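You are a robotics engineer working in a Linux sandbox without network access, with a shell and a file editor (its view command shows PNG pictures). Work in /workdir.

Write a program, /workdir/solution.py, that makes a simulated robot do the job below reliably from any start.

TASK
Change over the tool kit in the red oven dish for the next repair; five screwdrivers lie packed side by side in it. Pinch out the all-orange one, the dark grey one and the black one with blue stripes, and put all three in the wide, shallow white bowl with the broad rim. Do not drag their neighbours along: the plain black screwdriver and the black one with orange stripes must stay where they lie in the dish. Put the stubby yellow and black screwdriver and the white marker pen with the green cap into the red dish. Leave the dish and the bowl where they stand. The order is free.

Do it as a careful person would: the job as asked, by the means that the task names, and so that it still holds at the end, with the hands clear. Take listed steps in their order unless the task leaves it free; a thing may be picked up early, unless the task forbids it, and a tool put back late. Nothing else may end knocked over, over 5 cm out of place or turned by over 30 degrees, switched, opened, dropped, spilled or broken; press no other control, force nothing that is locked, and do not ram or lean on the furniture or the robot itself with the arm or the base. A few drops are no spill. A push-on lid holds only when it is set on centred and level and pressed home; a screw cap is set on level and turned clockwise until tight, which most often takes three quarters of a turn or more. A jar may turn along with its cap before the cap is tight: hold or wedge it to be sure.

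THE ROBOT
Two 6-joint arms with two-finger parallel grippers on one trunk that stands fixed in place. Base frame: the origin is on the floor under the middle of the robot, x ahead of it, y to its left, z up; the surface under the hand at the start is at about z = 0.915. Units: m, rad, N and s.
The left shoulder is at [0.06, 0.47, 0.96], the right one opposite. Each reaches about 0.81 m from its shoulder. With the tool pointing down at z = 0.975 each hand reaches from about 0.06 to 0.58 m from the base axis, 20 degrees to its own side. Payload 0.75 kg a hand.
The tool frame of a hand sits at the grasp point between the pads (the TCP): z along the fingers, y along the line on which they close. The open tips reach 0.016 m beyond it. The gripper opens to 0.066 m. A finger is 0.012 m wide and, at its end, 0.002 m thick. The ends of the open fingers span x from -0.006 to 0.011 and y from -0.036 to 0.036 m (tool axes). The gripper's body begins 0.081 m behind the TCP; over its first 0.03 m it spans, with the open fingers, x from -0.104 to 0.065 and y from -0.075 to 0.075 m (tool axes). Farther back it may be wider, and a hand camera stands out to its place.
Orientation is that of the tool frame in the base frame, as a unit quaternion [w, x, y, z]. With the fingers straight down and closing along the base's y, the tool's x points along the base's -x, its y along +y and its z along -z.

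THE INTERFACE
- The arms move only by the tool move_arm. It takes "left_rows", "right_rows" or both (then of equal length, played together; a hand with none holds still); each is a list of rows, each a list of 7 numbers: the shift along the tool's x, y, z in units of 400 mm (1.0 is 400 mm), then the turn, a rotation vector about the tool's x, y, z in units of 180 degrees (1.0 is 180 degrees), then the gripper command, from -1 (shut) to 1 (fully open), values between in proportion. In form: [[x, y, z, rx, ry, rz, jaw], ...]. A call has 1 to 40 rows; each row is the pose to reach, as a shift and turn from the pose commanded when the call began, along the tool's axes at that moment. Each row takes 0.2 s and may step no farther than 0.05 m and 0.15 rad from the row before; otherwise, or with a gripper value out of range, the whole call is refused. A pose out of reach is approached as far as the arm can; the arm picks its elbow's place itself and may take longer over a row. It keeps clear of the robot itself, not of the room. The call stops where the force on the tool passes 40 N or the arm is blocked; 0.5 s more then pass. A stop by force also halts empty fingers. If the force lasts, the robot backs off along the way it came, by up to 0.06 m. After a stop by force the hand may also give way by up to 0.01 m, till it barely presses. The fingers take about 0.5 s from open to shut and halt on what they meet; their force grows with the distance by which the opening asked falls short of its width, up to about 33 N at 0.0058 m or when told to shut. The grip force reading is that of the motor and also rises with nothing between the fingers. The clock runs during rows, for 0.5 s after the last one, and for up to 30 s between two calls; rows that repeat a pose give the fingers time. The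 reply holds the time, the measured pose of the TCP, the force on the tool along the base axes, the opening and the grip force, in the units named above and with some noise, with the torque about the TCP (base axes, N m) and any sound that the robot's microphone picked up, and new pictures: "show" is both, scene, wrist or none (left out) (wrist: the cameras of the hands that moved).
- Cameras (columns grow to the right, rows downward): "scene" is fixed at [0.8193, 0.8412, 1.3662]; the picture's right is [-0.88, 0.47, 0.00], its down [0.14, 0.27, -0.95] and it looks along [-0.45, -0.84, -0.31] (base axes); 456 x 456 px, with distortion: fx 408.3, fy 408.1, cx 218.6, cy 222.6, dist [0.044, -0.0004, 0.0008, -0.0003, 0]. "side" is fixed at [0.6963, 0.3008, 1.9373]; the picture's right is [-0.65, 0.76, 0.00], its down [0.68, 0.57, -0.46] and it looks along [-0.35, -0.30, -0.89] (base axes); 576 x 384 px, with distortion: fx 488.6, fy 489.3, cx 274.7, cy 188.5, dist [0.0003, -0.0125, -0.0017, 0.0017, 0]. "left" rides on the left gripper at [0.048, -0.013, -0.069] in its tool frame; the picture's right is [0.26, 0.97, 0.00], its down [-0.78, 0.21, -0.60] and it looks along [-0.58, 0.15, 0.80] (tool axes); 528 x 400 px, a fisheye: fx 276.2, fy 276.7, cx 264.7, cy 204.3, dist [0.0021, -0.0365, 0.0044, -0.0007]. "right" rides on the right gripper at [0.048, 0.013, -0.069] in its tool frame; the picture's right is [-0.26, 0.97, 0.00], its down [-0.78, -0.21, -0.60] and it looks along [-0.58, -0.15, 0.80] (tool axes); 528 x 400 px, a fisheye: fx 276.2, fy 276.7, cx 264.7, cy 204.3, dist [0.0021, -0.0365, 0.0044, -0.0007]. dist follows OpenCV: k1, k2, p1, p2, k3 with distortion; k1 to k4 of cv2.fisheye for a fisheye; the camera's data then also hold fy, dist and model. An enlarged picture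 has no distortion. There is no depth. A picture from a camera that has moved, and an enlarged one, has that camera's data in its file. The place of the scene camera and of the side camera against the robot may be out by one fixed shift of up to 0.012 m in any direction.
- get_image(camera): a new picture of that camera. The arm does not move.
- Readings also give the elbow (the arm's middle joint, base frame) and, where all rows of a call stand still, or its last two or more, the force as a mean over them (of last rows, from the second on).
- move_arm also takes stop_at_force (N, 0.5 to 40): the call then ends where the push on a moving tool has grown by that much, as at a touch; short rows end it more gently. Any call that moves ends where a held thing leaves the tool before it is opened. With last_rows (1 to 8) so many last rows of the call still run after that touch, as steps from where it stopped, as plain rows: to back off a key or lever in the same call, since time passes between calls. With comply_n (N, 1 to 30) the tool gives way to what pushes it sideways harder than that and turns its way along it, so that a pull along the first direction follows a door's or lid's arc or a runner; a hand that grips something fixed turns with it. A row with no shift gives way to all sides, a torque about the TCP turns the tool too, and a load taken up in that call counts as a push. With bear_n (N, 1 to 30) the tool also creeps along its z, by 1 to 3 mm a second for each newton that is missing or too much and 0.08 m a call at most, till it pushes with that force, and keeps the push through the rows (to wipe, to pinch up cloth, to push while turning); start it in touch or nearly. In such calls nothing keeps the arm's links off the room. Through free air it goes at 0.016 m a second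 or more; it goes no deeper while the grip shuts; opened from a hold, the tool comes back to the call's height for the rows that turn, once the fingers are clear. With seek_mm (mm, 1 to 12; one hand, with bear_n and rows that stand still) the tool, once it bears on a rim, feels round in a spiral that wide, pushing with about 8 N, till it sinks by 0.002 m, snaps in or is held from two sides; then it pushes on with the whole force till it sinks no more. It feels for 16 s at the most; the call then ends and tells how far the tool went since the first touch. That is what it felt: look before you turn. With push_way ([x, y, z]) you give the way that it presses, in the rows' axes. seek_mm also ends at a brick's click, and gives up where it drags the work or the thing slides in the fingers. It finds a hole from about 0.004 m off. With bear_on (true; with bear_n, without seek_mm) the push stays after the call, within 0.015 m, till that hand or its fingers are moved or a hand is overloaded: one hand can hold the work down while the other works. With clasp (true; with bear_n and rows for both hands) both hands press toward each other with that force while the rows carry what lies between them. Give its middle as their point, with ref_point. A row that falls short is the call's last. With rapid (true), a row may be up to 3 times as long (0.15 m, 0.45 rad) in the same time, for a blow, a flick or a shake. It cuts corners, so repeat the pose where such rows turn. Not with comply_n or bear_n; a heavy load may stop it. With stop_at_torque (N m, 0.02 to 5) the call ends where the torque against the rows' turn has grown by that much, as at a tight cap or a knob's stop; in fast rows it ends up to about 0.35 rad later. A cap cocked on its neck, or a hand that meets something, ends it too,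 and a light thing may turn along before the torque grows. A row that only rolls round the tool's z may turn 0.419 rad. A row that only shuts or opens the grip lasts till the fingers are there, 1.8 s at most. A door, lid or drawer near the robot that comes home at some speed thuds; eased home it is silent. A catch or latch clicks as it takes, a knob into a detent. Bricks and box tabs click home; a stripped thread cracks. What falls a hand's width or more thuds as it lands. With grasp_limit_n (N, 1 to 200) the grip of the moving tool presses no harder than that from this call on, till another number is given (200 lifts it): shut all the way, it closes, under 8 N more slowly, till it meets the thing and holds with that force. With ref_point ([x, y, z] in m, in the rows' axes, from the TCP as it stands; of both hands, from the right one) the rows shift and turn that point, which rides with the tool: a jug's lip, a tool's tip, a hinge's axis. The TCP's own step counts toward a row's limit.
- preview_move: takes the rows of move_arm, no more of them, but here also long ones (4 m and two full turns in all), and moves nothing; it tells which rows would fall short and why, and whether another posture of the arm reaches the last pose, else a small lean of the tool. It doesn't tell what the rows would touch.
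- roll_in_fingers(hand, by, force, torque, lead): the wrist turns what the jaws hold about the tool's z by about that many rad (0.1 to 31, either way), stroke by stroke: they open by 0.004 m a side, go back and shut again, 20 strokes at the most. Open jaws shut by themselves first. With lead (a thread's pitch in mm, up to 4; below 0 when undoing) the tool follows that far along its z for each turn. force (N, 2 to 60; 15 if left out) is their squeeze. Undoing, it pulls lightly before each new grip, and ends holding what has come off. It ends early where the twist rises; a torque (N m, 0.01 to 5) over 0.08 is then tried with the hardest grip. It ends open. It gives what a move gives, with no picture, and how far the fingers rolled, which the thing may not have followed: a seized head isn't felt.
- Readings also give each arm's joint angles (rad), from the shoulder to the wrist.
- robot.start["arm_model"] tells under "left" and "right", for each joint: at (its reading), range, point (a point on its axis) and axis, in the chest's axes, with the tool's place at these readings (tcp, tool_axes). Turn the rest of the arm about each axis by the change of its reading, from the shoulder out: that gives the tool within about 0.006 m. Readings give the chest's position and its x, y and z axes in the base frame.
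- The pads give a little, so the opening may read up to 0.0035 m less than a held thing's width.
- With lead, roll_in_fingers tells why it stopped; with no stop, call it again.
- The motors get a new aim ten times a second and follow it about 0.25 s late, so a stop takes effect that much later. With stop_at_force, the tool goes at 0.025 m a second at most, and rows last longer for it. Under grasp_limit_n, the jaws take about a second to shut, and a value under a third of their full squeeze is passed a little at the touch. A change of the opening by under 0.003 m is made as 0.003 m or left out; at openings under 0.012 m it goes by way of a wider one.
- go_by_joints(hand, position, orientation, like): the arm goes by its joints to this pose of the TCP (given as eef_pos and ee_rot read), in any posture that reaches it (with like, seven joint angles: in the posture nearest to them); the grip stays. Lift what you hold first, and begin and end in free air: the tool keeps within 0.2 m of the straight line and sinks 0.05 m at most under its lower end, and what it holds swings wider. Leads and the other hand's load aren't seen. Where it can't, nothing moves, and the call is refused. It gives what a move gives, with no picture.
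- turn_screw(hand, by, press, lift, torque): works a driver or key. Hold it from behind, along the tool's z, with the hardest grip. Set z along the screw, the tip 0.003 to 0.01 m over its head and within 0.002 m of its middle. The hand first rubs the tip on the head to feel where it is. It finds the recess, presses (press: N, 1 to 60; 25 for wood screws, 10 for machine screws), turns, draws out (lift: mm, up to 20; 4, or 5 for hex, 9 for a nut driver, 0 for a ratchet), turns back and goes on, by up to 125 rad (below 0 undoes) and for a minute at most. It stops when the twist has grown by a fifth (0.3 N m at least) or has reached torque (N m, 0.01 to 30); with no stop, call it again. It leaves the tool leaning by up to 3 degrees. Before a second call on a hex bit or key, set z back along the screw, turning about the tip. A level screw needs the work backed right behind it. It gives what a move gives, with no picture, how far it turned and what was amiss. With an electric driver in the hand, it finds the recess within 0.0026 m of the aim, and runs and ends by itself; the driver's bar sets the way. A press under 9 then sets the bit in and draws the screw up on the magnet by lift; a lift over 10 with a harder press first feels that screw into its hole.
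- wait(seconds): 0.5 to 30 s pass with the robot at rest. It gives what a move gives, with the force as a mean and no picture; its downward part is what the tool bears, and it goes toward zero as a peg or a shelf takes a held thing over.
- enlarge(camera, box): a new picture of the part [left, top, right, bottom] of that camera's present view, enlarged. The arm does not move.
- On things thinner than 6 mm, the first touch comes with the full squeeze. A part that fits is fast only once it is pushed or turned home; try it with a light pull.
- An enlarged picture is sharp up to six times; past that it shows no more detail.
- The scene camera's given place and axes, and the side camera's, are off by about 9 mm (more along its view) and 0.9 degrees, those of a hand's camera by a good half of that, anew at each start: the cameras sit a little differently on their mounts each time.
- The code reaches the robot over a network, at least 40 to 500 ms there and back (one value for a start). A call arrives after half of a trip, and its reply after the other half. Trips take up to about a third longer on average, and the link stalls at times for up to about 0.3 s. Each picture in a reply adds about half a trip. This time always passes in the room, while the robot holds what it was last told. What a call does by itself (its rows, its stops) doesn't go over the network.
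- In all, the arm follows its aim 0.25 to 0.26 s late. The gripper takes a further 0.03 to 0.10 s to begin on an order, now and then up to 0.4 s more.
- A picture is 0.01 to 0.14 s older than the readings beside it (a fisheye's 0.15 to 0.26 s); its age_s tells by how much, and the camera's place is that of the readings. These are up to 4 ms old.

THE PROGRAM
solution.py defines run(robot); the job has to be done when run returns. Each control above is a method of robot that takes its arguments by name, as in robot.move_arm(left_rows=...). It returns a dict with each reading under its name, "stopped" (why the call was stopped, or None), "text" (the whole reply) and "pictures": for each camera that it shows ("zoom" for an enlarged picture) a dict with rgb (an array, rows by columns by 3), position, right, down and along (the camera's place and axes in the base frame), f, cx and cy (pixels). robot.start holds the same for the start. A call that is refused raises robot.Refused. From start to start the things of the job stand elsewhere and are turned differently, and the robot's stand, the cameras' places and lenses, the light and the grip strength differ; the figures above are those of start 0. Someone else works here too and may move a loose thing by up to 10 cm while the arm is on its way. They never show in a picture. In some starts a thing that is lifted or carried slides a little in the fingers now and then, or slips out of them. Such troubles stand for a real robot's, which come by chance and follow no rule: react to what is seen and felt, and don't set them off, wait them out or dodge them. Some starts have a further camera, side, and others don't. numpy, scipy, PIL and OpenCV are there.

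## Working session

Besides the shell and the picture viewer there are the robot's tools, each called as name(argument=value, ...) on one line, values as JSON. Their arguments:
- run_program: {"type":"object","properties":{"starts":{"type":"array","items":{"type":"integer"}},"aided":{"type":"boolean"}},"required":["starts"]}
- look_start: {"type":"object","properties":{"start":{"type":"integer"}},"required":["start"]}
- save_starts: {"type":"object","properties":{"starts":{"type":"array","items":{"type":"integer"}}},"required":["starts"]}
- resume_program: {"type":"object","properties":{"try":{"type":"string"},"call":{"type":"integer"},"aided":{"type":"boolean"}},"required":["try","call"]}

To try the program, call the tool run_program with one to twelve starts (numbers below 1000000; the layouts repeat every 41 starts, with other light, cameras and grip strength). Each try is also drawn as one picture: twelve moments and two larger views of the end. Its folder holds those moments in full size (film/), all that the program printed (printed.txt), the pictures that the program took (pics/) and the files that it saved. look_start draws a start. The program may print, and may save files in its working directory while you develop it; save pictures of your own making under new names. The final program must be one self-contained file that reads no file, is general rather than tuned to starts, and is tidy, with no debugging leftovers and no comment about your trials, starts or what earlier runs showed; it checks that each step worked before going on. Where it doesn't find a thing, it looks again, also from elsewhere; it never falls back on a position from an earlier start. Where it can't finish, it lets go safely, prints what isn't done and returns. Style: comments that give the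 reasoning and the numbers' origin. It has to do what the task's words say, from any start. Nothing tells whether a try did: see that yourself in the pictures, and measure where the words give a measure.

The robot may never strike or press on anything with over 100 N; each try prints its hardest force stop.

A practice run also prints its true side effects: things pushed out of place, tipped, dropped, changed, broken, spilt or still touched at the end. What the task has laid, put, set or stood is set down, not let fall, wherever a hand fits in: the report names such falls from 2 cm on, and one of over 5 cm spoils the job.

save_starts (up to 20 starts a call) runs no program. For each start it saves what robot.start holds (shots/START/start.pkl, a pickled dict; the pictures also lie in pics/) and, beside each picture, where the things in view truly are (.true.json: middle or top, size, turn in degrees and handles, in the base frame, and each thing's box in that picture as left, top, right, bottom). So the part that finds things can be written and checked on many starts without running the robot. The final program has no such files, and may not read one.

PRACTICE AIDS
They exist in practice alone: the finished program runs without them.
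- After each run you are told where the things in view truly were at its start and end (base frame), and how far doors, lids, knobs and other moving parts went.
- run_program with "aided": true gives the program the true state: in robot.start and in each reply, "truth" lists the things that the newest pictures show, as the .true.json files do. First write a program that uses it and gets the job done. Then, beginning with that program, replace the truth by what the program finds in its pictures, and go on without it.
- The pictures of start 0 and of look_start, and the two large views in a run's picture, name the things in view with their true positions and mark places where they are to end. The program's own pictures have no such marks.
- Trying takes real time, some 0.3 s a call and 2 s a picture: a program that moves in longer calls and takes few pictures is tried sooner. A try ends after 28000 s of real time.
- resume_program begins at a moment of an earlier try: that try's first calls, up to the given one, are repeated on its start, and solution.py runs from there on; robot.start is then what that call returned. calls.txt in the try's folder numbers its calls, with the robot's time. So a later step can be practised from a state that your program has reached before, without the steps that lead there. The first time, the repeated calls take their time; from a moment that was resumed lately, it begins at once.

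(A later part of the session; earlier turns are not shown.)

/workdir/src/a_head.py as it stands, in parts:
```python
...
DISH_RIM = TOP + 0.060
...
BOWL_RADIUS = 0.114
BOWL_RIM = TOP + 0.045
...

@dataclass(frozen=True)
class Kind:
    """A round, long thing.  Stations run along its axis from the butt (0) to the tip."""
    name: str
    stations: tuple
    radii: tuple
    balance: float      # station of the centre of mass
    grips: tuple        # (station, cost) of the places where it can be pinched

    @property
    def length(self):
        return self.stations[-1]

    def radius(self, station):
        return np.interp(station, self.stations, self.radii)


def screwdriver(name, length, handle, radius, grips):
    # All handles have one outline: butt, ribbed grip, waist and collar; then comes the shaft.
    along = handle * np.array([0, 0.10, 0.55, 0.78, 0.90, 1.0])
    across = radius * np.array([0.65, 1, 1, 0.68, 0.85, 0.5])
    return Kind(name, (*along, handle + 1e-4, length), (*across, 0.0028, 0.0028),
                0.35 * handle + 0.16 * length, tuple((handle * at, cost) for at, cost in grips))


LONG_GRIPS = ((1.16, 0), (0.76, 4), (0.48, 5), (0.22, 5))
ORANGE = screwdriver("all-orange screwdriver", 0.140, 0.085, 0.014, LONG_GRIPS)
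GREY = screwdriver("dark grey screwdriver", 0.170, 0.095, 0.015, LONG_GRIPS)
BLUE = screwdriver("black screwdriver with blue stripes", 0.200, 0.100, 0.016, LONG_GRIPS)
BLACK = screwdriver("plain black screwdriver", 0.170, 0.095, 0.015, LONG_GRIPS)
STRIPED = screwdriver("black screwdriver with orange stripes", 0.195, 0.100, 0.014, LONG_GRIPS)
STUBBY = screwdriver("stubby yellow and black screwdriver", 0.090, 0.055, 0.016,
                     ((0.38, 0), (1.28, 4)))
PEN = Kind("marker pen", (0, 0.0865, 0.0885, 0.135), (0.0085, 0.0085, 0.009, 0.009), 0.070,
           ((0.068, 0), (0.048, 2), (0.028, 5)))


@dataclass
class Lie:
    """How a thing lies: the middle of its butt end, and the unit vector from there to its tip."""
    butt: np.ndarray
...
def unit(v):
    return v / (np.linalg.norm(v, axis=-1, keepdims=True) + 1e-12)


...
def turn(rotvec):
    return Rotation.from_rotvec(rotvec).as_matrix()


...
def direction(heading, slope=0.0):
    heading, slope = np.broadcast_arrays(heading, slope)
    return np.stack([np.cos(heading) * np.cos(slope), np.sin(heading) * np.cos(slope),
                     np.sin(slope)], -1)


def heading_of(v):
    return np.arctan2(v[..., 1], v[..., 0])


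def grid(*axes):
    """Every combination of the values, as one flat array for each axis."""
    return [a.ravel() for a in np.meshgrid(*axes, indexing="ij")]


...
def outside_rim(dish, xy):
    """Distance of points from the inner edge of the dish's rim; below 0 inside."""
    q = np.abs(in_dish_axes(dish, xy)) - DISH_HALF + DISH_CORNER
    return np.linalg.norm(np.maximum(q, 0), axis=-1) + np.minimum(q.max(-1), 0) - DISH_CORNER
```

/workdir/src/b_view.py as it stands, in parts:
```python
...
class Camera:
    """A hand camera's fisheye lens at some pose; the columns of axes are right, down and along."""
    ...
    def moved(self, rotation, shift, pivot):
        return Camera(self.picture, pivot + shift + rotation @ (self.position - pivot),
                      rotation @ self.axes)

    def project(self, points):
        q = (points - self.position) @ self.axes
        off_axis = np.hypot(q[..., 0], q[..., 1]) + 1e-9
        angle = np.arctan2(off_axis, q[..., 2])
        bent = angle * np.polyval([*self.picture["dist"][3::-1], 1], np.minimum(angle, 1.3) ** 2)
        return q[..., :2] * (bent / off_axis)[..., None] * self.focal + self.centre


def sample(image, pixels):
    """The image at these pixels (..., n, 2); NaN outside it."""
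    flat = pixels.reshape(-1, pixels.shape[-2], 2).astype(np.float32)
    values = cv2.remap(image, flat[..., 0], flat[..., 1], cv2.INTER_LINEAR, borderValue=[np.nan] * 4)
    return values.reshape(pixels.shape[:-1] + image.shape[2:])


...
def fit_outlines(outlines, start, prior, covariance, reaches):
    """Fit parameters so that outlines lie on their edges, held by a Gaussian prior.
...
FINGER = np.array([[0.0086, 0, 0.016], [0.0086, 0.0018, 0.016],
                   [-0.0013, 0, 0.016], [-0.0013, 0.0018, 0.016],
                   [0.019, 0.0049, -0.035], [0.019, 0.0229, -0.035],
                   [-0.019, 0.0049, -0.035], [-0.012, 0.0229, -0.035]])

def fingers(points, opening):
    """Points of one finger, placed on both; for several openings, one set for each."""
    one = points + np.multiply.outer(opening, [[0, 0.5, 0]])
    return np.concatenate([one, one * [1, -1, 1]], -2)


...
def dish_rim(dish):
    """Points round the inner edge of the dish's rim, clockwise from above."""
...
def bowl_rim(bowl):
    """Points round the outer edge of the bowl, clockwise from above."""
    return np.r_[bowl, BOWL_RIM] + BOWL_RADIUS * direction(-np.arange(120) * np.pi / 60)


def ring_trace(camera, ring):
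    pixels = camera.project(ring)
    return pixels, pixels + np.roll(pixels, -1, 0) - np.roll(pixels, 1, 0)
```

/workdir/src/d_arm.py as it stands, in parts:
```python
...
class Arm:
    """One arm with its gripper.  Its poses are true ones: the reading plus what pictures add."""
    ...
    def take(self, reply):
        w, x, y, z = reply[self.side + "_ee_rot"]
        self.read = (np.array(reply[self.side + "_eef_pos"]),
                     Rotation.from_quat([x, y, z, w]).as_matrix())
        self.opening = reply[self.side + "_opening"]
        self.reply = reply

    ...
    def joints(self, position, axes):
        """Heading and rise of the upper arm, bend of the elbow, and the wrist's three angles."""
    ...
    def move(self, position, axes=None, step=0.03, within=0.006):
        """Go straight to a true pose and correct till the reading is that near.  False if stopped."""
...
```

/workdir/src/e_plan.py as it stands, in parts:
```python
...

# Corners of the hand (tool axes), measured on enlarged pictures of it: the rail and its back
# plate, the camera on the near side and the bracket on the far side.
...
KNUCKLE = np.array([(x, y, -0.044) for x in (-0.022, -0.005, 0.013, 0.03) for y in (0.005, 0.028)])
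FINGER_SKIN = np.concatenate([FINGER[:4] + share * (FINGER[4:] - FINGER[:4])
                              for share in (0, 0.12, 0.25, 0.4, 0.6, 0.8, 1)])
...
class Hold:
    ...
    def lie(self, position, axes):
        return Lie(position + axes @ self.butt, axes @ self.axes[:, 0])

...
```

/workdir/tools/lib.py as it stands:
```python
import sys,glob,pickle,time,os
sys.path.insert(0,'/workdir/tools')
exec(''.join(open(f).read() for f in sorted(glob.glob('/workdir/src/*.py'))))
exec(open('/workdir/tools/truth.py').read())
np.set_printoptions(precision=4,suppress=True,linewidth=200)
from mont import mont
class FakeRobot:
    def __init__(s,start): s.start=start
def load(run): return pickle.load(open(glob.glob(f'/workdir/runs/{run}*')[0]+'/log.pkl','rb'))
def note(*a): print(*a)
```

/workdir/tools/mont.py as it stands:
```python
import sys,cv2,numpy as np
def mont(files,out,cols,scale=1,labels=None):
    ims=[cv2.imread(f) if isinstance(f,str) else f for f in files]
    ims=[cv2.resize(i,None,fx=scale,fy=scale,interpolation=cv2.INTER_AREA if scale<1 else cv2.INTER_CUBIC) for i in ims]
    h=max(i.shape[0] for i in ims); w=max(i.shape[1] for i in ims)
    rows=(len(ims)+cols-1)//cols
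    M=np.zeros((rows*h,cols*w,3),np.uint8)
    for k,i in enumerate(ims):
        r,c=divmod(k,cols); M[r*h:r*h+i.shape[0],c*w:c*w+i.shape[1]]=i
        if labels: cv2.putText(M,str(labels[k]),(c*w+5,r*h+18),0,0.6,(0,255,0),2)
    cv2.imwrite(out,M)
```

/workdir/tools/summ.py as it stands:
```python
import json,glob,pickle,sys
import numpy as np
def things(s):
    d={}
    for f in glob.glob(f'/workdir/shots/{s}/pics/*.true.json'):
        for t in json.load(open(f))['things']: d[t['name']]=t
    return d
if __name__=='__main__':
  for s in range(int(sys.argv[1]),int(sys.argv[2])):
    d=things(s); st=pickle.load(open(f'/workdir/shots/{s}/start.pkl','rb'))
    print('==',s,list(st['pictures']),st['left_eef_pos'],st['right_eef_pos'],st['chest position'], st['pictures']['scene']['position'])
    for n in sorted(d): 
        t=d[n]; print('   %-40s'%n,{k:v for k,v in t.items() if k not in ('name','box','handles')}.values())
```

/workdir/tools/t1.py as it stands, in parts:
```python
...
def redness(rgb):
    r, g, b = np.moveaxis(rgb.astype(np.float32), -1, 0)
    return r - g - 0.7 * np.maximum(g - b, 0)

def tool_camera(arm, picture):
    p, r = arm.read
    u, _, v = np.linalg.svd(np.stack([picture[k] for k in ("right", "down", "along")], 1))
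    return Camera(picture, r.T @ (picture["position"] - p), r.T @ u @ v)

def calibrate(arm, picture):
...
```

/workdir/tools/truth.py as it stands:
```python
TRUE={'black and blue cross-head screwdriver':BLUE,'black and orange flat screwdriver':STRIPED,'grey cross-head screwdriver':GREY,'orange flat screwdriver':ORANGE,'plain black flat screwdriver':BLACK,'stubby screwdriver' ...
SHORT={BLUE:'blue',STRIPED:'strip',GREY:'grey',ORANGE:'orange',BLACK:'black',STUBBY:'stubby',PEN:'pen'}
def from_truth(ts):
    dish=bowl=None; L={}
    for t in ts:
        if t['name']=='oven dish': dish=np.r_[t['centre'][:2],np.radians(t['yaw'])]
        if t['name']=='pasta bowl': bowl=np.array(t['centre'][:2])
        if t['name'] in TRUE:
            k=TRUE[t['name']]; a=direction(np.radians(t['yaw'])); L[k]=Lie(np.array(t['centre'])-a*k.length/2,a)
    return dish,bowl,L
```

```bash
cd /workdir && cat > tools/mkdata.py <<'E'
# dataset: pictures with cameras fitted to the TRUE rims
exec(open('/workdir/tools/lib.py').read())
import json
from summ import things
exec(open('/workdir/tools/t1.py').read().split('class T')[0])
def note(*a): pass
out=[]
def fitcam(arm,pic,dish,bowl,big,q):
    c=tool_camera(arm,pic); c=c.moved(turn(arm.mount[:3]),arm.mount[3:],c.position); ct=c
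    c=c.moved(arm.read[1],arm.read[0],np.zeros(3))
    at=lambda x:c.moved(turn(x[:3]),x[3:],arm.read[0])
    D=dish_rim(dish);B=bowl_rim(bowl)
    O=[(lambda x:ring_trace(at(x),D),-redness(pic['rgb']),15)]
    if not big: O.append((lambda x:ring_trace(at(x),B),pic['rgb'][...,2].astype(np.float32),8))
    cov=arm.cov+np.diag([.016]*3+[.004]*3)**2*q
    e,cv_,hits=fit_outlines(O,arm.error,arm.error,cov,(30,20,12,8,5,3,3) if big else (20,14,9,5,3,3))
    if sum(hits)>=40: arm.error,arm.cov=e,cv_
    else: arm.cov=cov
    return at(arm.error),ct,hits
for f in sorted(glob.glob('runs/009*/log.pkl')+glob.glob('runs/011*/log.pkl'))+[f'shots/{s}/start.pkl' for s in list(range(44))+[82,83,1000,1001,5003,77777]]:
    L=pickle.load(open(f,'rb'))
    if isinstance(L,dict):
        L=[('start',{},L)]; L[0][2]['truth']=list(things(f.split('/')[1]).values())
    st=L[0][2]; arms={h:Arm(FakeRobot(st),h) for h in('left','right')}
    for h,a in arms.items(): calibrate(a,st['pictures'][h]); a.cov=np.diag([.05]*3+[.01]*3)**2; a.q=a.joints(*a.read)
    T={}
    for i,(m,kw,r) in enumerate(L):
        for h in('right','left'):
            if h not in r.get('pictures',{}): continue
            T.update({t['name']:t for t in r['truth']})
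            dish,bowl,_=from_truth(T.values()); a=arms[h]; a.take(r)
            if dish is None or bowl is None: continue
            q=a.joints(*a.read); dq=np.abs(q-a.q).sum(); a.q=q
            cam,ct,hits=fitcam(a,r['pictures'][h],dish,bowl,a.cov[0,0]>.001,min(1,.05+dq))
            out.append(dict(run=f.split('/')[1],i=i,side=h,pic=r['pictures'][h],cam=(cam.position,cam.axes),tool=(ct.position,ct.axes),read=a.read,error=a.error.copy(),hits=hits,opening=a.opening,grip=r[h+'_grip_force'],dish=dish,bowl=bowl,truth={SHORT[TRUE[t['name']]]:t for t in r['truth'] if t['name'] in TRUE},sd=np.sqrt(np.diag(a.cov)),q=q))
pickle.dump(out,open('/tmp/data.pkl','wb')); print(len(out))
E
time python tools/mkdata.py
cat > /tmp/a.py <<'E'
exec(open('/workdir/tools/lib.py').read())
D=pickle.load(open('/tmp/data.pkl','rb'))
import itertools
# does a tool-frame part explain the hand error's changes?
res=[[],[],[]]
for (run,side),g in itertools.groupby(sorted(D,key=lambda d:(d['run'],d['side'])),key=lambda d:(d['run'],d['side'])):
    g=[d for d in g if sum(d['hits'])>90]
    if len(g)<8: continue
    E=np.array([d['error'] for d in g]); r0=E-E.mean(0)
    A=np.concatenate([np.c_[np.eye(3),d['read'][1]] for d in g]); y=E[:,:3].ravel()
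    x=np.linalg.solve(A.T@A+np.diag([0,0,0,.2,.2,.2]),A.T@y); r1=(y-A@x).reshape(-1,3)
    print(run,side,len(g),'sd',(r0.std(0)*1e3).round(1),'with tool part',(r1.std(0)*1e3).round(1),(x*1e3).round(0))
E
python /tmp/a.py
```

```text
750
009_start1 right 11 sd [ 3.   8.5 14.7  2.4  3.   3.5] with tool part [ 5.3  3.4 10.6] [-66. -56.   2. -18.  -5.   9.]
009_start2 right 13 sd [8.3 6.1 8.  0.8 1.9 1.1] with tool part [5.2 4.8 7.4] [-23. -16.   1.   2.  -8.  -7.]
009_start3 right 12 sd [9.9 5.8 9.2 1.8 1.4 1.6] with tool part [7.9 3.5 9.3] [-25. -19.  23.  -4.   1. -18.]
009_start32 right 11 sd [17.2 14.2 18.9  2.6  3.5  3.6] with tool part [ 7.   7.5 19.6] [ 62.  -6. -32.  15.   0.  50.]
009_start4 right 10 sd [12.6  5.2  9.5  1.5  2.6  1.5] with tool part [8.6 6.3 8.1] [-13. -42. -12. -12.  -4. -32.]
009_start5 right 8 sd [ 6.6  6.3 18.7  2.9  1.5  3.4] with tool part [ 7.8  7.1 17.1] [-63. -27.  51.  -9.  -3.  -7.]
009_start7 right 10 sd [11.4 17.9 29.7  3.1  1.7  2.7] with tool part [11.1  7.9 23. ] [-64.   7.  24. -13.  -7.  40.]
011_start108 left 17 sd [10.7 11.1  4.1  0.8  1.9  1.2] with tool part [6.7 4.8 3.7] [  3.  -4.  -4.  -7.  -3. -29.]
011_start110 right 13 sd [14.4 14.5 15.8  1.6  1.4  2. ] with tool part [ 8.4  6.  13. ] [-29.   5.  16.   1.  -1.  52.]
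011_start112 left 9 sd [ 6.1 12.9  4.9  1.   1.2  1.3] with tool part [4.8 4.6 3.4] [  5.   3. -11.  -2.  -3.  36.]
011_start114 right 13 sd [20.5 12.5 26.   3.4  4.   3.6] with tool part [11.2 10.1 23.1] [ 65.  -2. -32.  15.   6.  42.]
011_start116 right 12 sd [21.4  6.2 11.7  2.4  1.8  3.7] with tool part [13.6  6.  12.4] [ 40.  77.  -9.  17. -14.  19.]
011_start118 right 15 sd [6.4 6.7 6.3 0.8 1.3 1.9] with tool part [5.8 6.2 6.9] [-6. 19.  3. -1. -4. -4.]
011_start119 right 12 sd [ 4.3  8.8 16.6  2.7  1.6  2.9] with tool part [ 6.3  6.3 13.2] [ 51.   3. -10.  14.   1. -14.]
011_start120 right 13 sd [6.2 7.3 7.2 1.  1.  1.9] with tool part [4.1 4.2 5.5] [-30. -21.  14.  -8.  -7.  -1.]
011_start122 right 14 sd [14.7  6.1 15.4  2.2  1.7  2.9] with tool part [10.7  5.9 14.1] [-37.  42.  30.   6. -12. -14.]
011_start124 right 8 sd [ 7.2 18.1 11.7  1.6  2.3  2.7] with tool part [ 6.4 11.5  8.4] [-67. -61.   5. -20.  -1.  21.]
real	0m10.575s
user	0m8.813s
sys	0m1.868s
```

```bash
cd /workdir && cat > /tmp/a.py <<'E'
exec(open('/workdir/tools/lib.py').read())
D=pickle.load(open('/tmp/data.pkl','rb'))
def ground(rgb):
    p=rgb[::4,::4].reshape(-1,3).astype(np.float32); lo=p.min(1)
    p=p[lo>np.percentile(lo,75)]
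    return np.median(p,0)
G=[]
ims=[];lab=[]
for d in D:
    if d['i']==0 and d['side']=='right' and d['run'].isdigit():
        g=ground(d['pic']['rgb']); G.append((d['run'],g,(d['pic']['rgb'].min(2)>250).mean()))
print([(r,g.astype(int).tolist(),round(b,2)) for r,g,b in G])
for d in D:
    if d['i']==0 and d['side']=='right' and d['run'] in('34','40','9','17','22','13','26','29','38'):
        ims.append(d['pic']['rgb'][:300,:,::-1].copy()); lab.append(d['run'])
mont(ims,'view/a.png',3,1,lab)
E
python /tmp/a.py
```

```text
[('0', [233, 222, 188], np.float64(0.0)), ('1', [255, 255, 227], np.float64(0.03)), ('2', [241, 224, 177], np.float64(0.0)), ('3', [240, 233, 190], np.float64(0.0)), ('4', [250, 233, 187], np.float64(0.0)), ('5', [235, 214, 167], np.float64(0.0)), ('6', [227, 215, 171], np.float64(0.0)), ('7', [215, 195, 156], np.float64(0.0)), ('8', [240, 227, 185], np.float64(0.0)), ('9', [244, 231, 190], np.float64(0.0)), ('10', [229, 211, 171], np.float64(0.0)), ('11', [255, 255, 217], np.float64(0.02)), ('12', [239, 219, 175], np.float64(0.0)), ('13', [243, 219, 173], np.float64(0.0)), ('14', [239, 239, 204], np.float64(0.0)), ('15', [255, 246, 194], np.float64(0.01)), ('16', [215, 195, 155], np.float64(0.0)), ('17', [213, 201, 164], np.float64(0.0)), ('18', [213, 189, 147], np.float64(0.0)), ('19', [224, 201, 157], np.float64(0.0)), ('20', [221, 204, 168], np.float64(0.0)), ('21', [224, 202, 161], np.float64(0.0)), ('22', [190, 173, 136], np.float64(0.0)), ('23', [253, 217, 169], np.float64(0.0)), ('24', [221, 209, 164], np.float64(0.0)), ('25', [255, 255, 222], np.float64(0.03)), ('26', [229, 210, 171], np.float64(0.0)), ('27', [236, 228, 189], np.float64(0.0)), ('28', [233, 210, 168], np.float64(0.0)), ('29', [224, 202, 158], np.float64(0.0)), ('30', [237, 220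, 180], np.float64(0.02)), ('31', [216, 188, 149], np.float64(0.0)), ('32', [224, 208, 167], np.float64(0.0)), ('33', [230, 225, 194], np.float64(0.0)), ('34', [255, 255, 234], np.float64(0.05)), ('35', [241, 226, 183], np.float64(0.0)), ('36', [231, 210, 171], np.float64(0.0)), ('37', [231, 220, 185], np.float64(0.0)), ('38', [234, 219, 172], np.float64(0.0)), ('39', [218, 199, 156], np.float64(0.0)), ('40', [255, 255, 239], np.float64(0.06)), ('41', [216, 214, 179], np.float64(0.0)), ('42', [255, 246, 201], np.float64(0.01)), ('43', [202, 184, 147], np.float64(0.0)), ('82', [252, 235, 184], np.float64(0.0)), ('83', [186, 169, 134], np.float64(0.0)), ('1000', [235, 216, 173], np.float64(0.0)), ('1001', [219, 203, 160], np.float64(0.0)), ('5003', [255, 231, 182], np.float64(0.0)), ('77777', [225, 216, 178], np.float64(0.0))]
```

View /workdir/view/a.png

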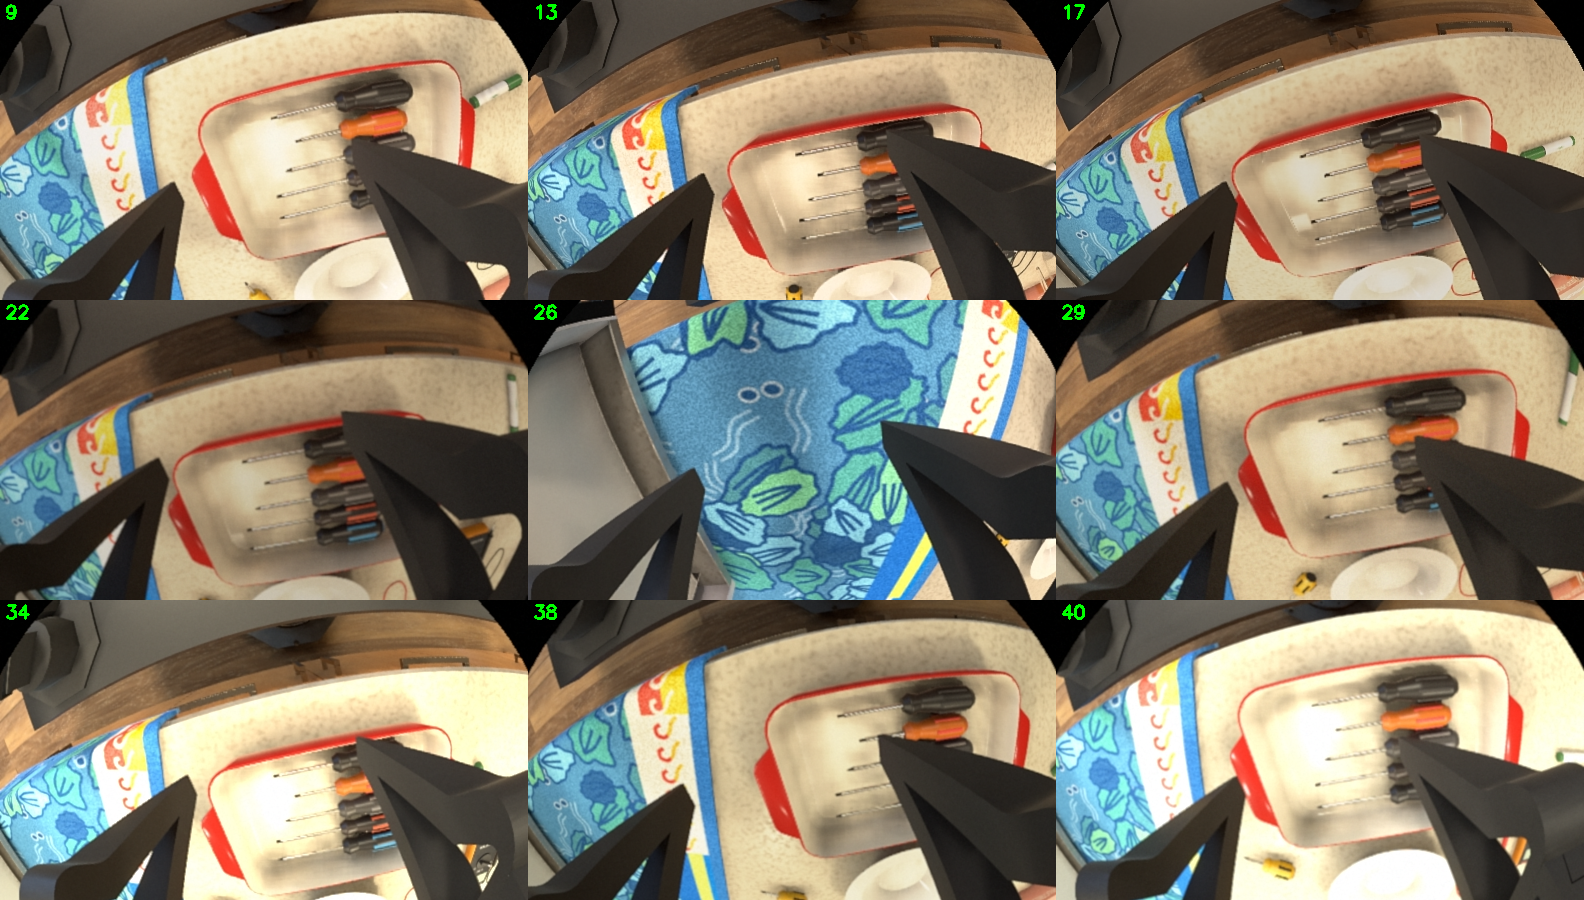

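```bash
cd /workdir && cat > /tmp/a.py <<'E'
exec(open('/workdir/tools/lib.py').read())
D=pickle.load(open('/tmp/data.pkl','rb'))
K={v:k for k,v in SHORT.items()}
rng=np.random.default_rng(0)
rows={k:[] for k in K}
for d in D:
    if sum(d['hits'])<70: continue
    cam=Camera(d['pic'],*d['cam']); ct=Camera(d['pic'],*d['tool'])
    m=np.zeros((400,528),np.uint8)
    for f in np.split(fingers(np.r_[FINGER,KNUCKLE],d['opening']),2): cv2.fillConvexPoly(m,cv2.convexHull(ct.project(f).astype(np.int32)),1)
    for n,t in d['truth'].items():
        k=K[n]
        if t['foot_top_z'][1]>0.957: continue
        a=direction(np.radians(t['yaw'])); lie=Lie(np.array(t['centre'])-a*k.length/2,a)
        s=np.linspace(-.01,.145,156); P=lie.at(s); nrm=unit(np.cross(a,P-cam.position))
        pts=P[None]+np.linspace(-.022,.022,45)[:,None,None]*nrm[None]
        px=cam.project(pts)
        if np.nan_to_num(sample(m.astype(np.float32),px),nan=1)[:,:100].mean()>.1: continue
        rows[n].append(np.nan_to_num(sample(d['pic']['rgb'].astype(np.float32),px)).astype(np.uint8))
out=[]
for n,v in rows.items():
    print(n,len(v)); v=[v[i] for i in rng.permutation(len(v))[:15]]; v+= [v[0]*0]*(15-len(v))
    out.append(np.concatenate(v,0))
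im=np.concatenate(out,1); cv2.imwrite('view/a.png',cv2.resize(im[...,::-1],None,fx=1.4,fy=1.4))
E
python /tmp/a.py
```

```text
blue 34
strip 119
grey 73
orange 124
black 167
stubby 146
pen 118
```

View /workdir/view/a.png

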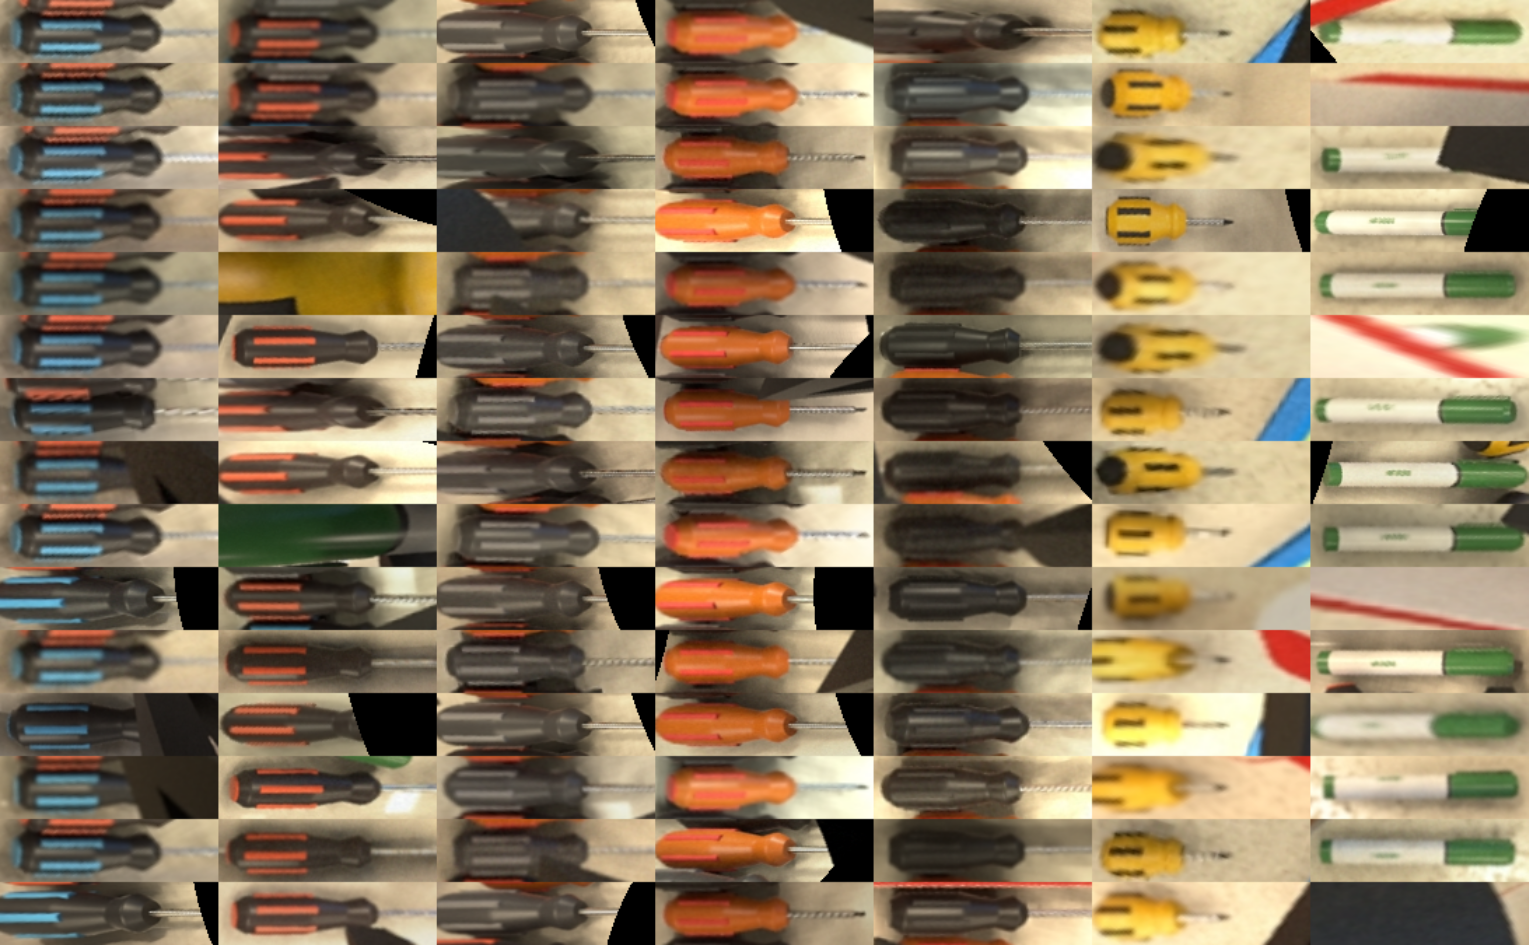

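```bash
cd /workdir && cat > /tmp/a.py <<'E'
exec(open('/workdir/tools/lib.py').read())
D=pickle.load(open('/tmp/data.pkl','rb'))
K={v:k for k,v in SHORT.items()}
S={}
def add(n,v):
    v=v.reshape(-1,3); v=v[np.isfinite(v).all(1)]
    if len(v)>5: S.setdefault(n,[]).append(np.median(v,0))
for d in D:
    if sum(d['hits'])<70: continue
    cam=Camera(d['pic'],*d['cam']); ct=Camera(d['pic'],*d['tool'])
    m=np.zeros((400,528),np.uint8)
    for f in np.split(fingers(np.r_[FINGER,KNUCKLE],d['opening']),2): cv2.fillConvexPoly(m,cv2.convexHull(ct.project(f).astype(np.int32)),1)
    rgb=d['pic']['rgb'].astype(np.float32); hsv=cv2.cvtColor(rgb,cv2.COLOR_RGB2HSV); light=np.percentile(hsv[...,2][m==0],85)
    hsv[...,0]=(hsv[...,0]+60)%360-60; hsv[...,2]/=light; hsv[m>0]=np.nan; hsv[300:]=np.nan
    for n,t in d['truth'].items():
        k=K[n]
        if t['foot_top_z'][1]>0.957 or np.linalg.norm(cam.position[:2]-t['centre'][:2])>.2 or d['grip']>10: continue
        a=direction(np.radians(t['yaw'])); lie=Lie(np.array(t['centre'])-a*k.length/2,a)
        def zone(s0,s1):
            s=np.linspace(s0,s1,12); P=lie.at(s); nrm=unit(np.cross(a,P-cam.position))
            return sample(hsv,cam.project(P[None]+np.linspace(-.7,.7,11)[:,None,None]*k.radius(s)[:,None]*nrm[None])).reshape(-1,3)
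        if n=='pen': add('pen cap',zone(.095,.13)); add('pen body',zone(.02,.08)); add('pen plug',zone(.001,.005)); continue
        h=k.stations[5]; z=zone(.15*h,.5*h); add(n+' neck',zone(.65*h,.92*h))
        z=z[np.isfinite(z).all(1)]
        if len(z)>50:
            o=np.argsort(z[:,2]); add(n+' ribs hi',z[o[-len(z)//4:]]); add(n+' ribs lo',z[o[:len(z)//5]])
    add('bowl rim',sample(hsv,cam.project(np.r_[d['bowl'],.957]+.098*direction(np.linspace(0,6.28,50)))))
    add('table by bowl',sample(hsv,cam.project(np.r_[d['bowl'],.957]+.14*direction(np.linspace(-1.5,1.5,50)))))
    z=sample(hsv,cam.project(dish_rim(d['dish']))); z=z[z[:,1]>.6]; add('dish red',z)
for n,v in sorted(S.items()):
    v=np.array(v); print('%-16s %4d'%(n,len(v)),' | '.join(' '.join('%6.2f'%x for x in np.percentile(v[:,c],[2,15,50,85,98])) for c in range(3)))
E
python /tmp/a.py; python -c "
exec(open('/workdir/tools/lib.py').read())
a=Arm(FakeRobot(load('011_start112')[0][2]),'left'); print(a.shoulder,a.upper,a.fore,a.hand)"
```

```text
black neck        219  25.84  30.89  34.35  39.03  45.12 |   0.17   0.21   0.25   0.29   0.34 |   0.19   0.23   0.27   0.30   0.34
black ribs hi     186  30.37  33.50  37.28  41.50  47.29 |   0.14   0.17   0.21   0.24   0.28 |   0.23   0.32   0.38   0.45   0.60
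black ribs lo     186  18.55  22.44  30.00  36.12  41.82 |   0.22   0.26   0.32   0.47   0.64 |   0.12   0.15   0.21   0.24   0.27
blue neck          30  14.35  26.78  34.07  38.33  43.92 |   0.15   0.17   0.19   0.24   0.45 |   0.20   0.24   0.29   0.31   0.35
blue ribs hi       25  35.35  78.55 194.33 200.94 201.74 |   0.15   0.22   0.40   0.49   0.50 |   0.45   0.49   0.57   0.69   0.88
blue ribs lo       25  18.16  20.86  32.03  37.03  48.30 |   0.13   0.17   0.20   0.26   0.29 |   0.13   0.16   0.23   0.27   0.31
bowl rim          380  21.18  40.39  47.29  58.93  73.07 |   0.00   0.05   0.14   0.18   0.22 |   0.96   1.00   1.03   1.10   1.19
dish red           43   6.79   7.94  10.01  11.53  83.41 |   0.61   0.61   0.63   0.74   0.84 |   0.01   0.60   0.68   0.80   0.88
grey neck         100  24.07  28.27  32.27  37.45  43.78 |   0.16   0.17   0.22   0.24   0.35 |   0.23   0.32   0.37   0.39   0.42
grey ribs hi       75  28.62  30.54  33.90  38.43  45.15 |   0.13   0.15   0.19   0.21   0.22 |   0.41   0.51   0.58   0.63   0.69
grey ribs lo       75  17.35  20.75  27.68  34.26  42.00 |   0.16   0.22   0.26   0.33   0.42 |   0.17   0.24   0.30   0.35   0.38
orange neck       174  21.18  22.27  23.09  24.09  25.61 |   0.69   0.74   0.78   0.80   0.82 |   0.48   0.77   0.89   0.99   1.01
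orange ribs hi    142   7.40  11.65  14.75  23.99  27.55 |   0.59   0.68   0.73   0.76   0.79 |   0.81   0.94   1.00   1.04   1.09
orange ribs lo    142   9.64  11.31  16.50  23.51  24.52 |   0.71   0.78   0.82   0.85   0.89 |   0.40   0.51   0.70   0.79   0.83
pen body           42  34.80  38.12  43.54  51.65  67.17 |   0.05   0.11   0.17   0.20   0.23 |   0.84   0.93   1.00   1.09   1.14
pen cap            39  92.88 100.05 102.46 108.24 111.98 |   0.38   0.41   0.45   0.47   0.49 |   0.46   0.49   0.54   0.60   0.65
pen plug           40  41.43  57.16  86.59  98.38 106.90 |   0.11   0.16   0.35   0.41   0.44 |   0.39   0.48   0.62   0.99   1.10
strip neck        144  21.64  25.53  28.86  32.20  34.99 |   0.19   0.24   0.28   0.31   0.35 |   0.14   0.28   0.32   0.35   0.38
strip ribs hi     106  12.19  13.29  14.20  16.90  30.80 |   0.27   0.55   0.65   0.69   0.73 |   0.43   0.73   0.88   1.00   1.10
strip ribs lo     106  14.09  18.87  22.47  25.91  29.11 |   0.17   0.29   0.35   0.40   0.57 |   0.14   0.19   0.26   0.30   0.35
stubby neck        34  39.83  41.19  43.05  46.64  49.36 |   0.63   0.71   0.78   0.82   0.84 |   0.84   0.93   1.00   1.06   1.08
stubby ribs hi     36  40.51  41.60  44.27  49.34  52.36 |   0.60   0.64   0.77   0.82   0.83 |   0.88   0.94   1.01   1.09   1.11
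stubby ribs lo     36  22.26  34.52  37.13  41.40  43.55 |   0.10   0.32   0.55   0.67   0.79 |   0.13   0.23   0.33   0.45   0.88
table by bowl     255  33.30  39.68  45.40  55.66  60.00 |   0.07   0.17   0.26   0.30   0.32 |   0.23   0.97   1.00   1.04   1.16
[0.0599 0.47   0.9601] 0.3058788812585792 0.29999908333193287 0.19981203667447062
```

```bash
cd /workdir && python - <<'E'
import re
s=open('src/a_head.py').read()
a=s.index('@dataclass(frozen=True)\nclass Kind'); b=s.index('@dataclass\nclass Lie')
s=s[:a]+'''@dataclass(frozen=True)
class Kind:
    """A round, long thing.  Stations run along its axis from the butt (0) to the tip."""
    name: str
    paint: str          # colour of the handle, or of the pen's cap
    mark: str           # colour of the ribs, or of the pen's plug
    stations: tuple
    radii: tuple
    balance: float      # station of the centre of mass
    grips: tuple        # (station, cost) of the places where it can be pinched

    @property
    def length(self):
        return self.stations[-1]

    def radius(self, station):
        return np.interp(station, self.stations, self.radii)


# The handles lie 4 to 6 mm apart, but the shafts 30 mm: just ahead of the collar the fingers touch
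# no neighbour.  Places on the handle are second best.  All are given as shares of its length.
LONG_GRIPS = ((1.16, 0), (0.76, 4), (0.48, 5), (0.22, 5))


def screwdriver(name, paint, mark, length, handle, radius, grips=LONG_GRIPS):
    # All handles have one outline: butt, ribbed grip, waist and collar; then comes the shaft.
    along = handle * np.array([0, 0.10, 0.55, 0.78, 0.90, 1.0])
    across = radius * np.array([0.65, 1, 1, 0.68, 0.85, 0.5])
    return Kind(name, paint, mark, (*along, handle + 1e-4, length), (*across, 0.0028, 0.0028),
                0.35 * handle + 0.16 * length, tuple((handle * at, cost) for at, cost in grips))


ORANGE = screwdriver("all-orange screwdriver", "orange", "orange", 0.140, 0.085, 0.014)
GREY = screwdriver("dark grey screwdriver", "dark", None, 0.170, 0.095, 0.015)
BLUE = screwdriver("black screwdriver with blue stripes", "dark", "blue", 0.200, 0.100, 0.016)
BLACK = screwdriver("plain black screwdriver", "dark", None, 0.170, 0.095, 0.015)
STRIPED = screwdriver("black screwdriver with orange stripes", "dark", "orange", 0.195, 0.100, 0.014)
STUBBY = screwdriver("stubby screwdriver", "yellow", "dark", 0.090, 0.055, 0.016,
                     ((0.38, 0), (1.28, 4)))
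PEN = Kind("marker pen", "green", "green", (0, 0.0865, 0.0885, 0.135),
           (0.0085, 0.0085, 0.009, 0.009), 0.070, ((0.068, 0), (0.048, 2), (0.028, 5)))

TO_BOWL = (BLUE, GREY, ORANGE)      # the longest first, while the bowl is still empty
TO_DISH = (STUBBY, PEN)
TO_STAY = (BLACK, STRIPED)


'''+s[b:]
open('src/a_head.py','w').write(s)

s=open('src/e_plan.py').read()
a=s.index('# Corners of the hand'); b=s.index('FINGER_SKIN = np.conc')
hand=s[a:b]; s=s[:a]+s[b:]
open('src/e_plan.py','w').write(s)
v=open('src/b_view.py').read()
v=v.replace('\n\ndef fingers(points, opening):','\n'+hand+'\n\ndef fingers(points, opening):',1)
open('src/b_view.py','w').write(v)
E
cat > src/f_find.py <<'E'


# ----------------------------------------------------------------------------------------------
# Finding things
# ----------------------------------------------------------------------------------------------

def ramp(x, zero, one):
    return np.clip((x - zero) / (one - zero), 0, 1)


def hull_mask(shape, pixels):
    mask = np.zeros(shape, np.uint8)
    cv2.fillConvexPoly(mask, cv2.convexHull(np.rint(pixels).astype(np.int32)), 1)
    return cv2.dilate(mask, np.ones((7, 7))) > 0


class View:
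    """A hand camera's picture as layers to search in.  What the hand hides is NaN."""

    def __init__(self, in_tool, opening):
        self.in_tool = in_tool      # the camera in the tool's axes
        self.camera = None          # and in the base frame, once the hand's true pose is known
        rgb = in_tool.picture["rgb"].astype(np.float32)
        row, column = np.indices(rgb.shape[:2])
        # The fisheye's image circle ends about one focal length from its centre.
        hidden = np.hypot(column - in_tool.centre[0], row - in_tool.centre[1]) > 0.985 * in_tool.focal[0]
        for side in (1, -1):
            rail = [[0.022, 0.075 * side, -0.069], [-0.015, 0.075 * side, -0.069]]
            for parts in ([FINGER], [KNUCKLE, FINGER[4:]]):
                corners = np.split(fingers(np.concatenate(parts), opening), 2)[side < 0]
                hidden |= hull_mask(hidden.shape, in_tool.project(
                    corners if len(parts) == 1 else np.r_[corners, rail]))
        hue, saturation, value = cv2.split(cv2.cvtColor(rgb, cv2.COLOR_RGB2HSV))
        value /= np.percentile(value[~hidden], 85)      # 1 is as bright as the cream top

        def tint(low, high, least):
            return (ramp(hue, low - 4, low) * ramp(hue, high + 4, high)
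                    * ramp(saturation, least - 0.12, least) * ramp(value, 0.15, 0.3))

        # The limits hold 96% of each thing's pixels over the range of light and colour cast.
        red, green, blue = cv2.split(rgb)
        self.layers = {
            "orange": tint(10, 29, 0.56), "yellow": tint(36, 58, 0.58), "green": tint(80, 140, 0.3),
            "blue": tint(175, 220, 0.28) * ramp(value, 0.28, 0.4),
            "dark": ramp(value, 0.66, 0.48) * ramp(saturation * value, 0.3, 0.2),
            "pale": ramp(value, 0.45, 0.6) * ramp(saturation, 0.42, 0.32),
            "value": value, "log": np.log(rgb + 15), "ink": -np.log(rgb.min(2) + 15),
            # The rim's red against the cream glaze; the second part keeps orange out.
            "unred": green - red + 0.7 * np.maximum(green - blue, 0),
            "white": blue, "whiteness": blue / (np.maximum(red, green) + 1)}
        self.layers["mark"] = np.maximum(self.layers["orange"], self.layers["blue"])
        self.hide(hidden)

    def hide(self, mask):
        for layer in self.layers.values():
            layer[mask] = np.nan

    def read(self, layer, points):
        return sample(self.layers[layer], self.camera.project(points))

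    def plan(self, layer, height, cell, half):
        """The picture laid flat at some height round the camera: the cells' places, and the layer."""
        line = np.arange(-half, half, cell)
        points = np.stack(np.meshgrid(*(line + c for c in self.camera.position[:2]), height,
                                      indexing="ij"), -1)[:, :, 0]
        return points[..., :2], self.read(layer, points)


def best_fit(image, kernel):
    """The cell round which the image is most like the kernel, and how much so."""
    match = cv2.filter2D(np.nan_to_num(image), -1, kernel.astype(np.float32),
                         borderType=cv2.BORDER_CONSTANT)
    return np.unravel_index(match.argmax(), match.shape), match.max()


def kernel_places(cell, half):
    line = np.arange(-round(half / cell), round(half / cell) + 1) * cell
    return np.stack(np.meshgrid(line, line, indexing="ij"), -1)


def spot_dish(view):
    """Rough place of the dish: a red ring of its size, round something pale.  None if not seen."""
    xy, unred = view.plan("unred", DISH_RIM, 0.003, 0.55)
    # The hand's unknown lean stretches the flat picture by some per cent, so the red is spread.
    red = cv2.dilate(np.nan_to_num(ramp(unred, -25, -50)), np.ones((9, 9)))
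    pale = view.plan("pale", DISH_RIM, 0.003, 0.55)[1]
    image = red - 0.5 * np.nan_to_num(pale) * (1 - red)
    found = []
    for heading in np.radians(np.arange(-180, 0, 10)):
        out = outside_rim(np.array([0, 0, heading]), kernel_places(0.003, 0.2))
        ring, inside = np.abs(out - 0.003) < 0.004, np.abs(out + 0.03) < 0.008
        cell, match = best_fit(image, ring / ring.sum() - inside / inside.sum())
        found.append((match, *xy[cell], heading))
    return np.array(max(found)[1:]) if max(found)[0] > 0.55 else None


def spot_bowl(view, dish):
    """Rough place of the bowl: a broad ring that is whiter than the top round it."""
    xy, whiteness = view.plan("whiteness", BOWL_RIM, 0.003, 0.55)
    pale = view.plan("pale", BOWL_RIM, 0.003, 0.55)[1] > 0.5
    clear = pale & (outside_rim(dish, xy) > 0.005)
    if clear.sum() < 1000:
        return None
    # The glaze is bluer than the top by 0.08 to 0.15 of the red.
    white = np.clip((whiteness - np.percentile(whiteness[clear], 35)) / 0.04 - 1, -1, 1)
    image = np.where(clear, white, np.where(np.isnan(whiteness), 0, -0.5)).astype(np.float32)
    radius = np.linalg.norm(kernel_places(0.003, 0.14), axis=-1) - BOWL_RADIUS
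    rim, around = np.abs(radius + 0.018) < 0.012, np.abs(radius - 0.016) < 0.01
    cell, match = best_fit(image, rim / rim.sum() - 0.6 * around / around.sum())
    return xy[cell] if match > 0.6 else None


class Pattern:
    """Where a thing shows its outline and its colours, as probes round its axis.

    A probe is a station and two offsets square to the line of sight: across the thing, and along
    it.  Rounded ends are probed as balls, which look the same from every side.
    """

    def __init__(self, kind):
        self.kind = kind

        def sides(first, last, count):
            return [(s, kind.radius(s), a) for s in np.linspace(first, last, count) for a in (0, 180)]

        def ball(station, radius, angles):
            return [(station, radius, a) for a in angles]

        def area(first, last, count, shares):
            station, share = grid(np.linspace(first, last, count), shares)
            return np.c_[station, share * kind.radius(station), 0 * share]

        thick = max(kind.radii)
        if kind is PEN:
            edges = (sides(0.094, 0.126, 6) + ball(0.126, thick, range(30, 151, 30))
                     + ball(0.0075, 0.008, range(230, 311, 20)) + ball(0.097, thick, (250, 270, 290)))
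            self.paint = area(0.094, 0.128, 6, [-0.6, 0, 0.6])
            self.mark = area(0.001, 0.005, 3, [-0.6, 0, 0.6])
            self.rest = area(0.016, 0.078, 10, [-0.5, 0.5])
        else:
            handle = kind.stations[5]
            edges = (sides(0.2 * handle, 0.55 * handle, 3) + sides(0.66 * handle, 0.9 * handle, 4)
                     + ball(0.9 * thick, thick, range(210, 331, 24))
                     + ball(handle - 0.75 * thick, 0.84 * thick, (20, 40, 60, 120, 140, 160)))
            self.paint = area(0.08 * handle, 0.94 * handle, 9, [-0.7, 0, 0.7])
            self.mark = area(0.2 * handle, 0.5 * handle, 3, np.linspace(-0.75, 0.75, 9))
            self.rest = area(handle + 0.012, kind.length - 0.004, 8, [-2.2, -0.65, 0, 0.65, 2.2])
        station, self.radius, angle = np.array(edges, float).T
        self.station, self.outward = station, direction(np.radians(angle))[:, :2]

    def evidence(self, view, butt, axis, blur):
        """For each pose, how well the outline, the paint, the mark and the rest fit (-1 to 1), and
        how much of each is in sight."""
        kind = self.kind

        def read(layer, probes):
            centre = butt[:, None] + probes[:, :1] * axis[:, None]
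            sight = unit(centre - view.camera.position)
            across = unit(np.cross(axis[:, None], sight))
            return view.read(layer, centre + probes[:, 1:2] * across
                             + probes[:, 2:] * np.cross(sight, across))

        inner, outer = (read("ink", np.c_[self.station, (self.radius + d)[:, None] * self.outward])
                        for d in (-blur, blur))
        parts = [np.clip((inner - outer) / 0.55, -0.3, 1.3) - 0.3]
        paint = read(kind.paint, self.paint)
        if kind.mark and kind.mark != kind.paint:
            paint = np.maximum(paint, read(kind.mark, self.paint) * (self.paint[:, 0] < kind.stations[3 - 1] * 1.1))
        parts.append(2 * paint - 1)
        parts.append(read(kind.mark or "mark", self.mark))
        if kind is PEN:
            parts.append(2 * read("pale", self.rest) - 1)
        else:
            # A shaft differs, in some colour, from the ground on both its sides.
            line = read("log", self.rest).reshape(len(butt), -1, 5, 3)
            left, middle, right = line[:, :, :1], line[:, :, 1:4], line[:, :, 4:]
            apart = np.minimum(np.abs(middle - left).max(3), np.abs(middle - right).max(3)).mean(2)
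            parts.append(np.clip(apart / 0.1 - 0.7, -0.7, 1))
        seen = np.array([np.isfinite(part).mean(1) for part in parts])
        fit = np.array([np.nan_to_num(part).mean(1) for part in parts]) / np.maximum(seen, 0.01)
        # Ribs cover a fifth to a half of their stretch of the handle; a plain handle has none.
        fit[2] = np.clip(fit[2] / 0.1 - 1, -1, 1) if kind.mark else np.clip(1 - fit[2] / 0.06, -1, 1)
        return fit, seen

    def score(self, view, butt, axis, blur):
        fit, seen = self.evidence(view, butt, axis, blur)
        return np.array([0.5, 0.22, 0.1, 0.18]) @ (fit * seen)

    def refine(self, view, lie, sure, steps=(0.004, 0.002, 0.001, 0.0005)):
        """Climb to the best pose near this one.  Its height and slope are good to about sure (m)."""
        pivot, lever = self.paint[:, 0].mean(), 0.05
        point, heading, slope = lie.at(pivot), heading_of(lie.axis), np.arcsin(lie.axis[2])
        # Sliding along the line of sight changes only the size, so it is the third way to move.
        sight = unit(point - view.camera.position)
        ways = np.array([direction(heading), direction(heading + np.pi / 2), sight])
        moves = np.stack(grid(*[[0, -1, 1]] * 5), 1)
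        best = np.zeros(5)
        for step in steps:
            for _ in range(4):
                x = best + step * moves
                axis = direction(heading + x[:, 3] / lever, slope + x[:, 4] / lever)
                butt = point + x[:, :3] @ ways - pivot * axis
                score = self.score(view, butt, axis, max(step, 0.0015))
                i = (score - 0.02 * ((x[:, 2] * sight[2]) ** 2 + (2 * x[:, 4]) ** 2) / sure ** 2).argmax()
                best = x[i]
                if i == 0:
                    break
        return Lie(butt[i], axis[i])
E
cat > /tmp/a.py <<'E'
exec(open('/workdir/tools/lib.py').read())
D=pickle.load(open('/tmp/data.pkl','rb'))
ims=[];lab=[]
rng=np.random.default_rng(1)
for d in [D[i] for i in rng.permutation(len(D))[:9]]:
    v=View(Camera(d['pic'],*d['tool']),d['opening'])
    im=d['pic']['rgb'][...,::-1].copy(); h=np.isnan(v.layers['ink']); im[h]=(im[h]*.8+[0,50,0]).astype(np.uint8); ims.append(im); lab.append(d['run']+' %d %.3f'%(d['i'],d['opening']))
mont(ims,'view/a.png',3,.8,lab)
E
python /tmp/a.py
```

```text
(no output)
```

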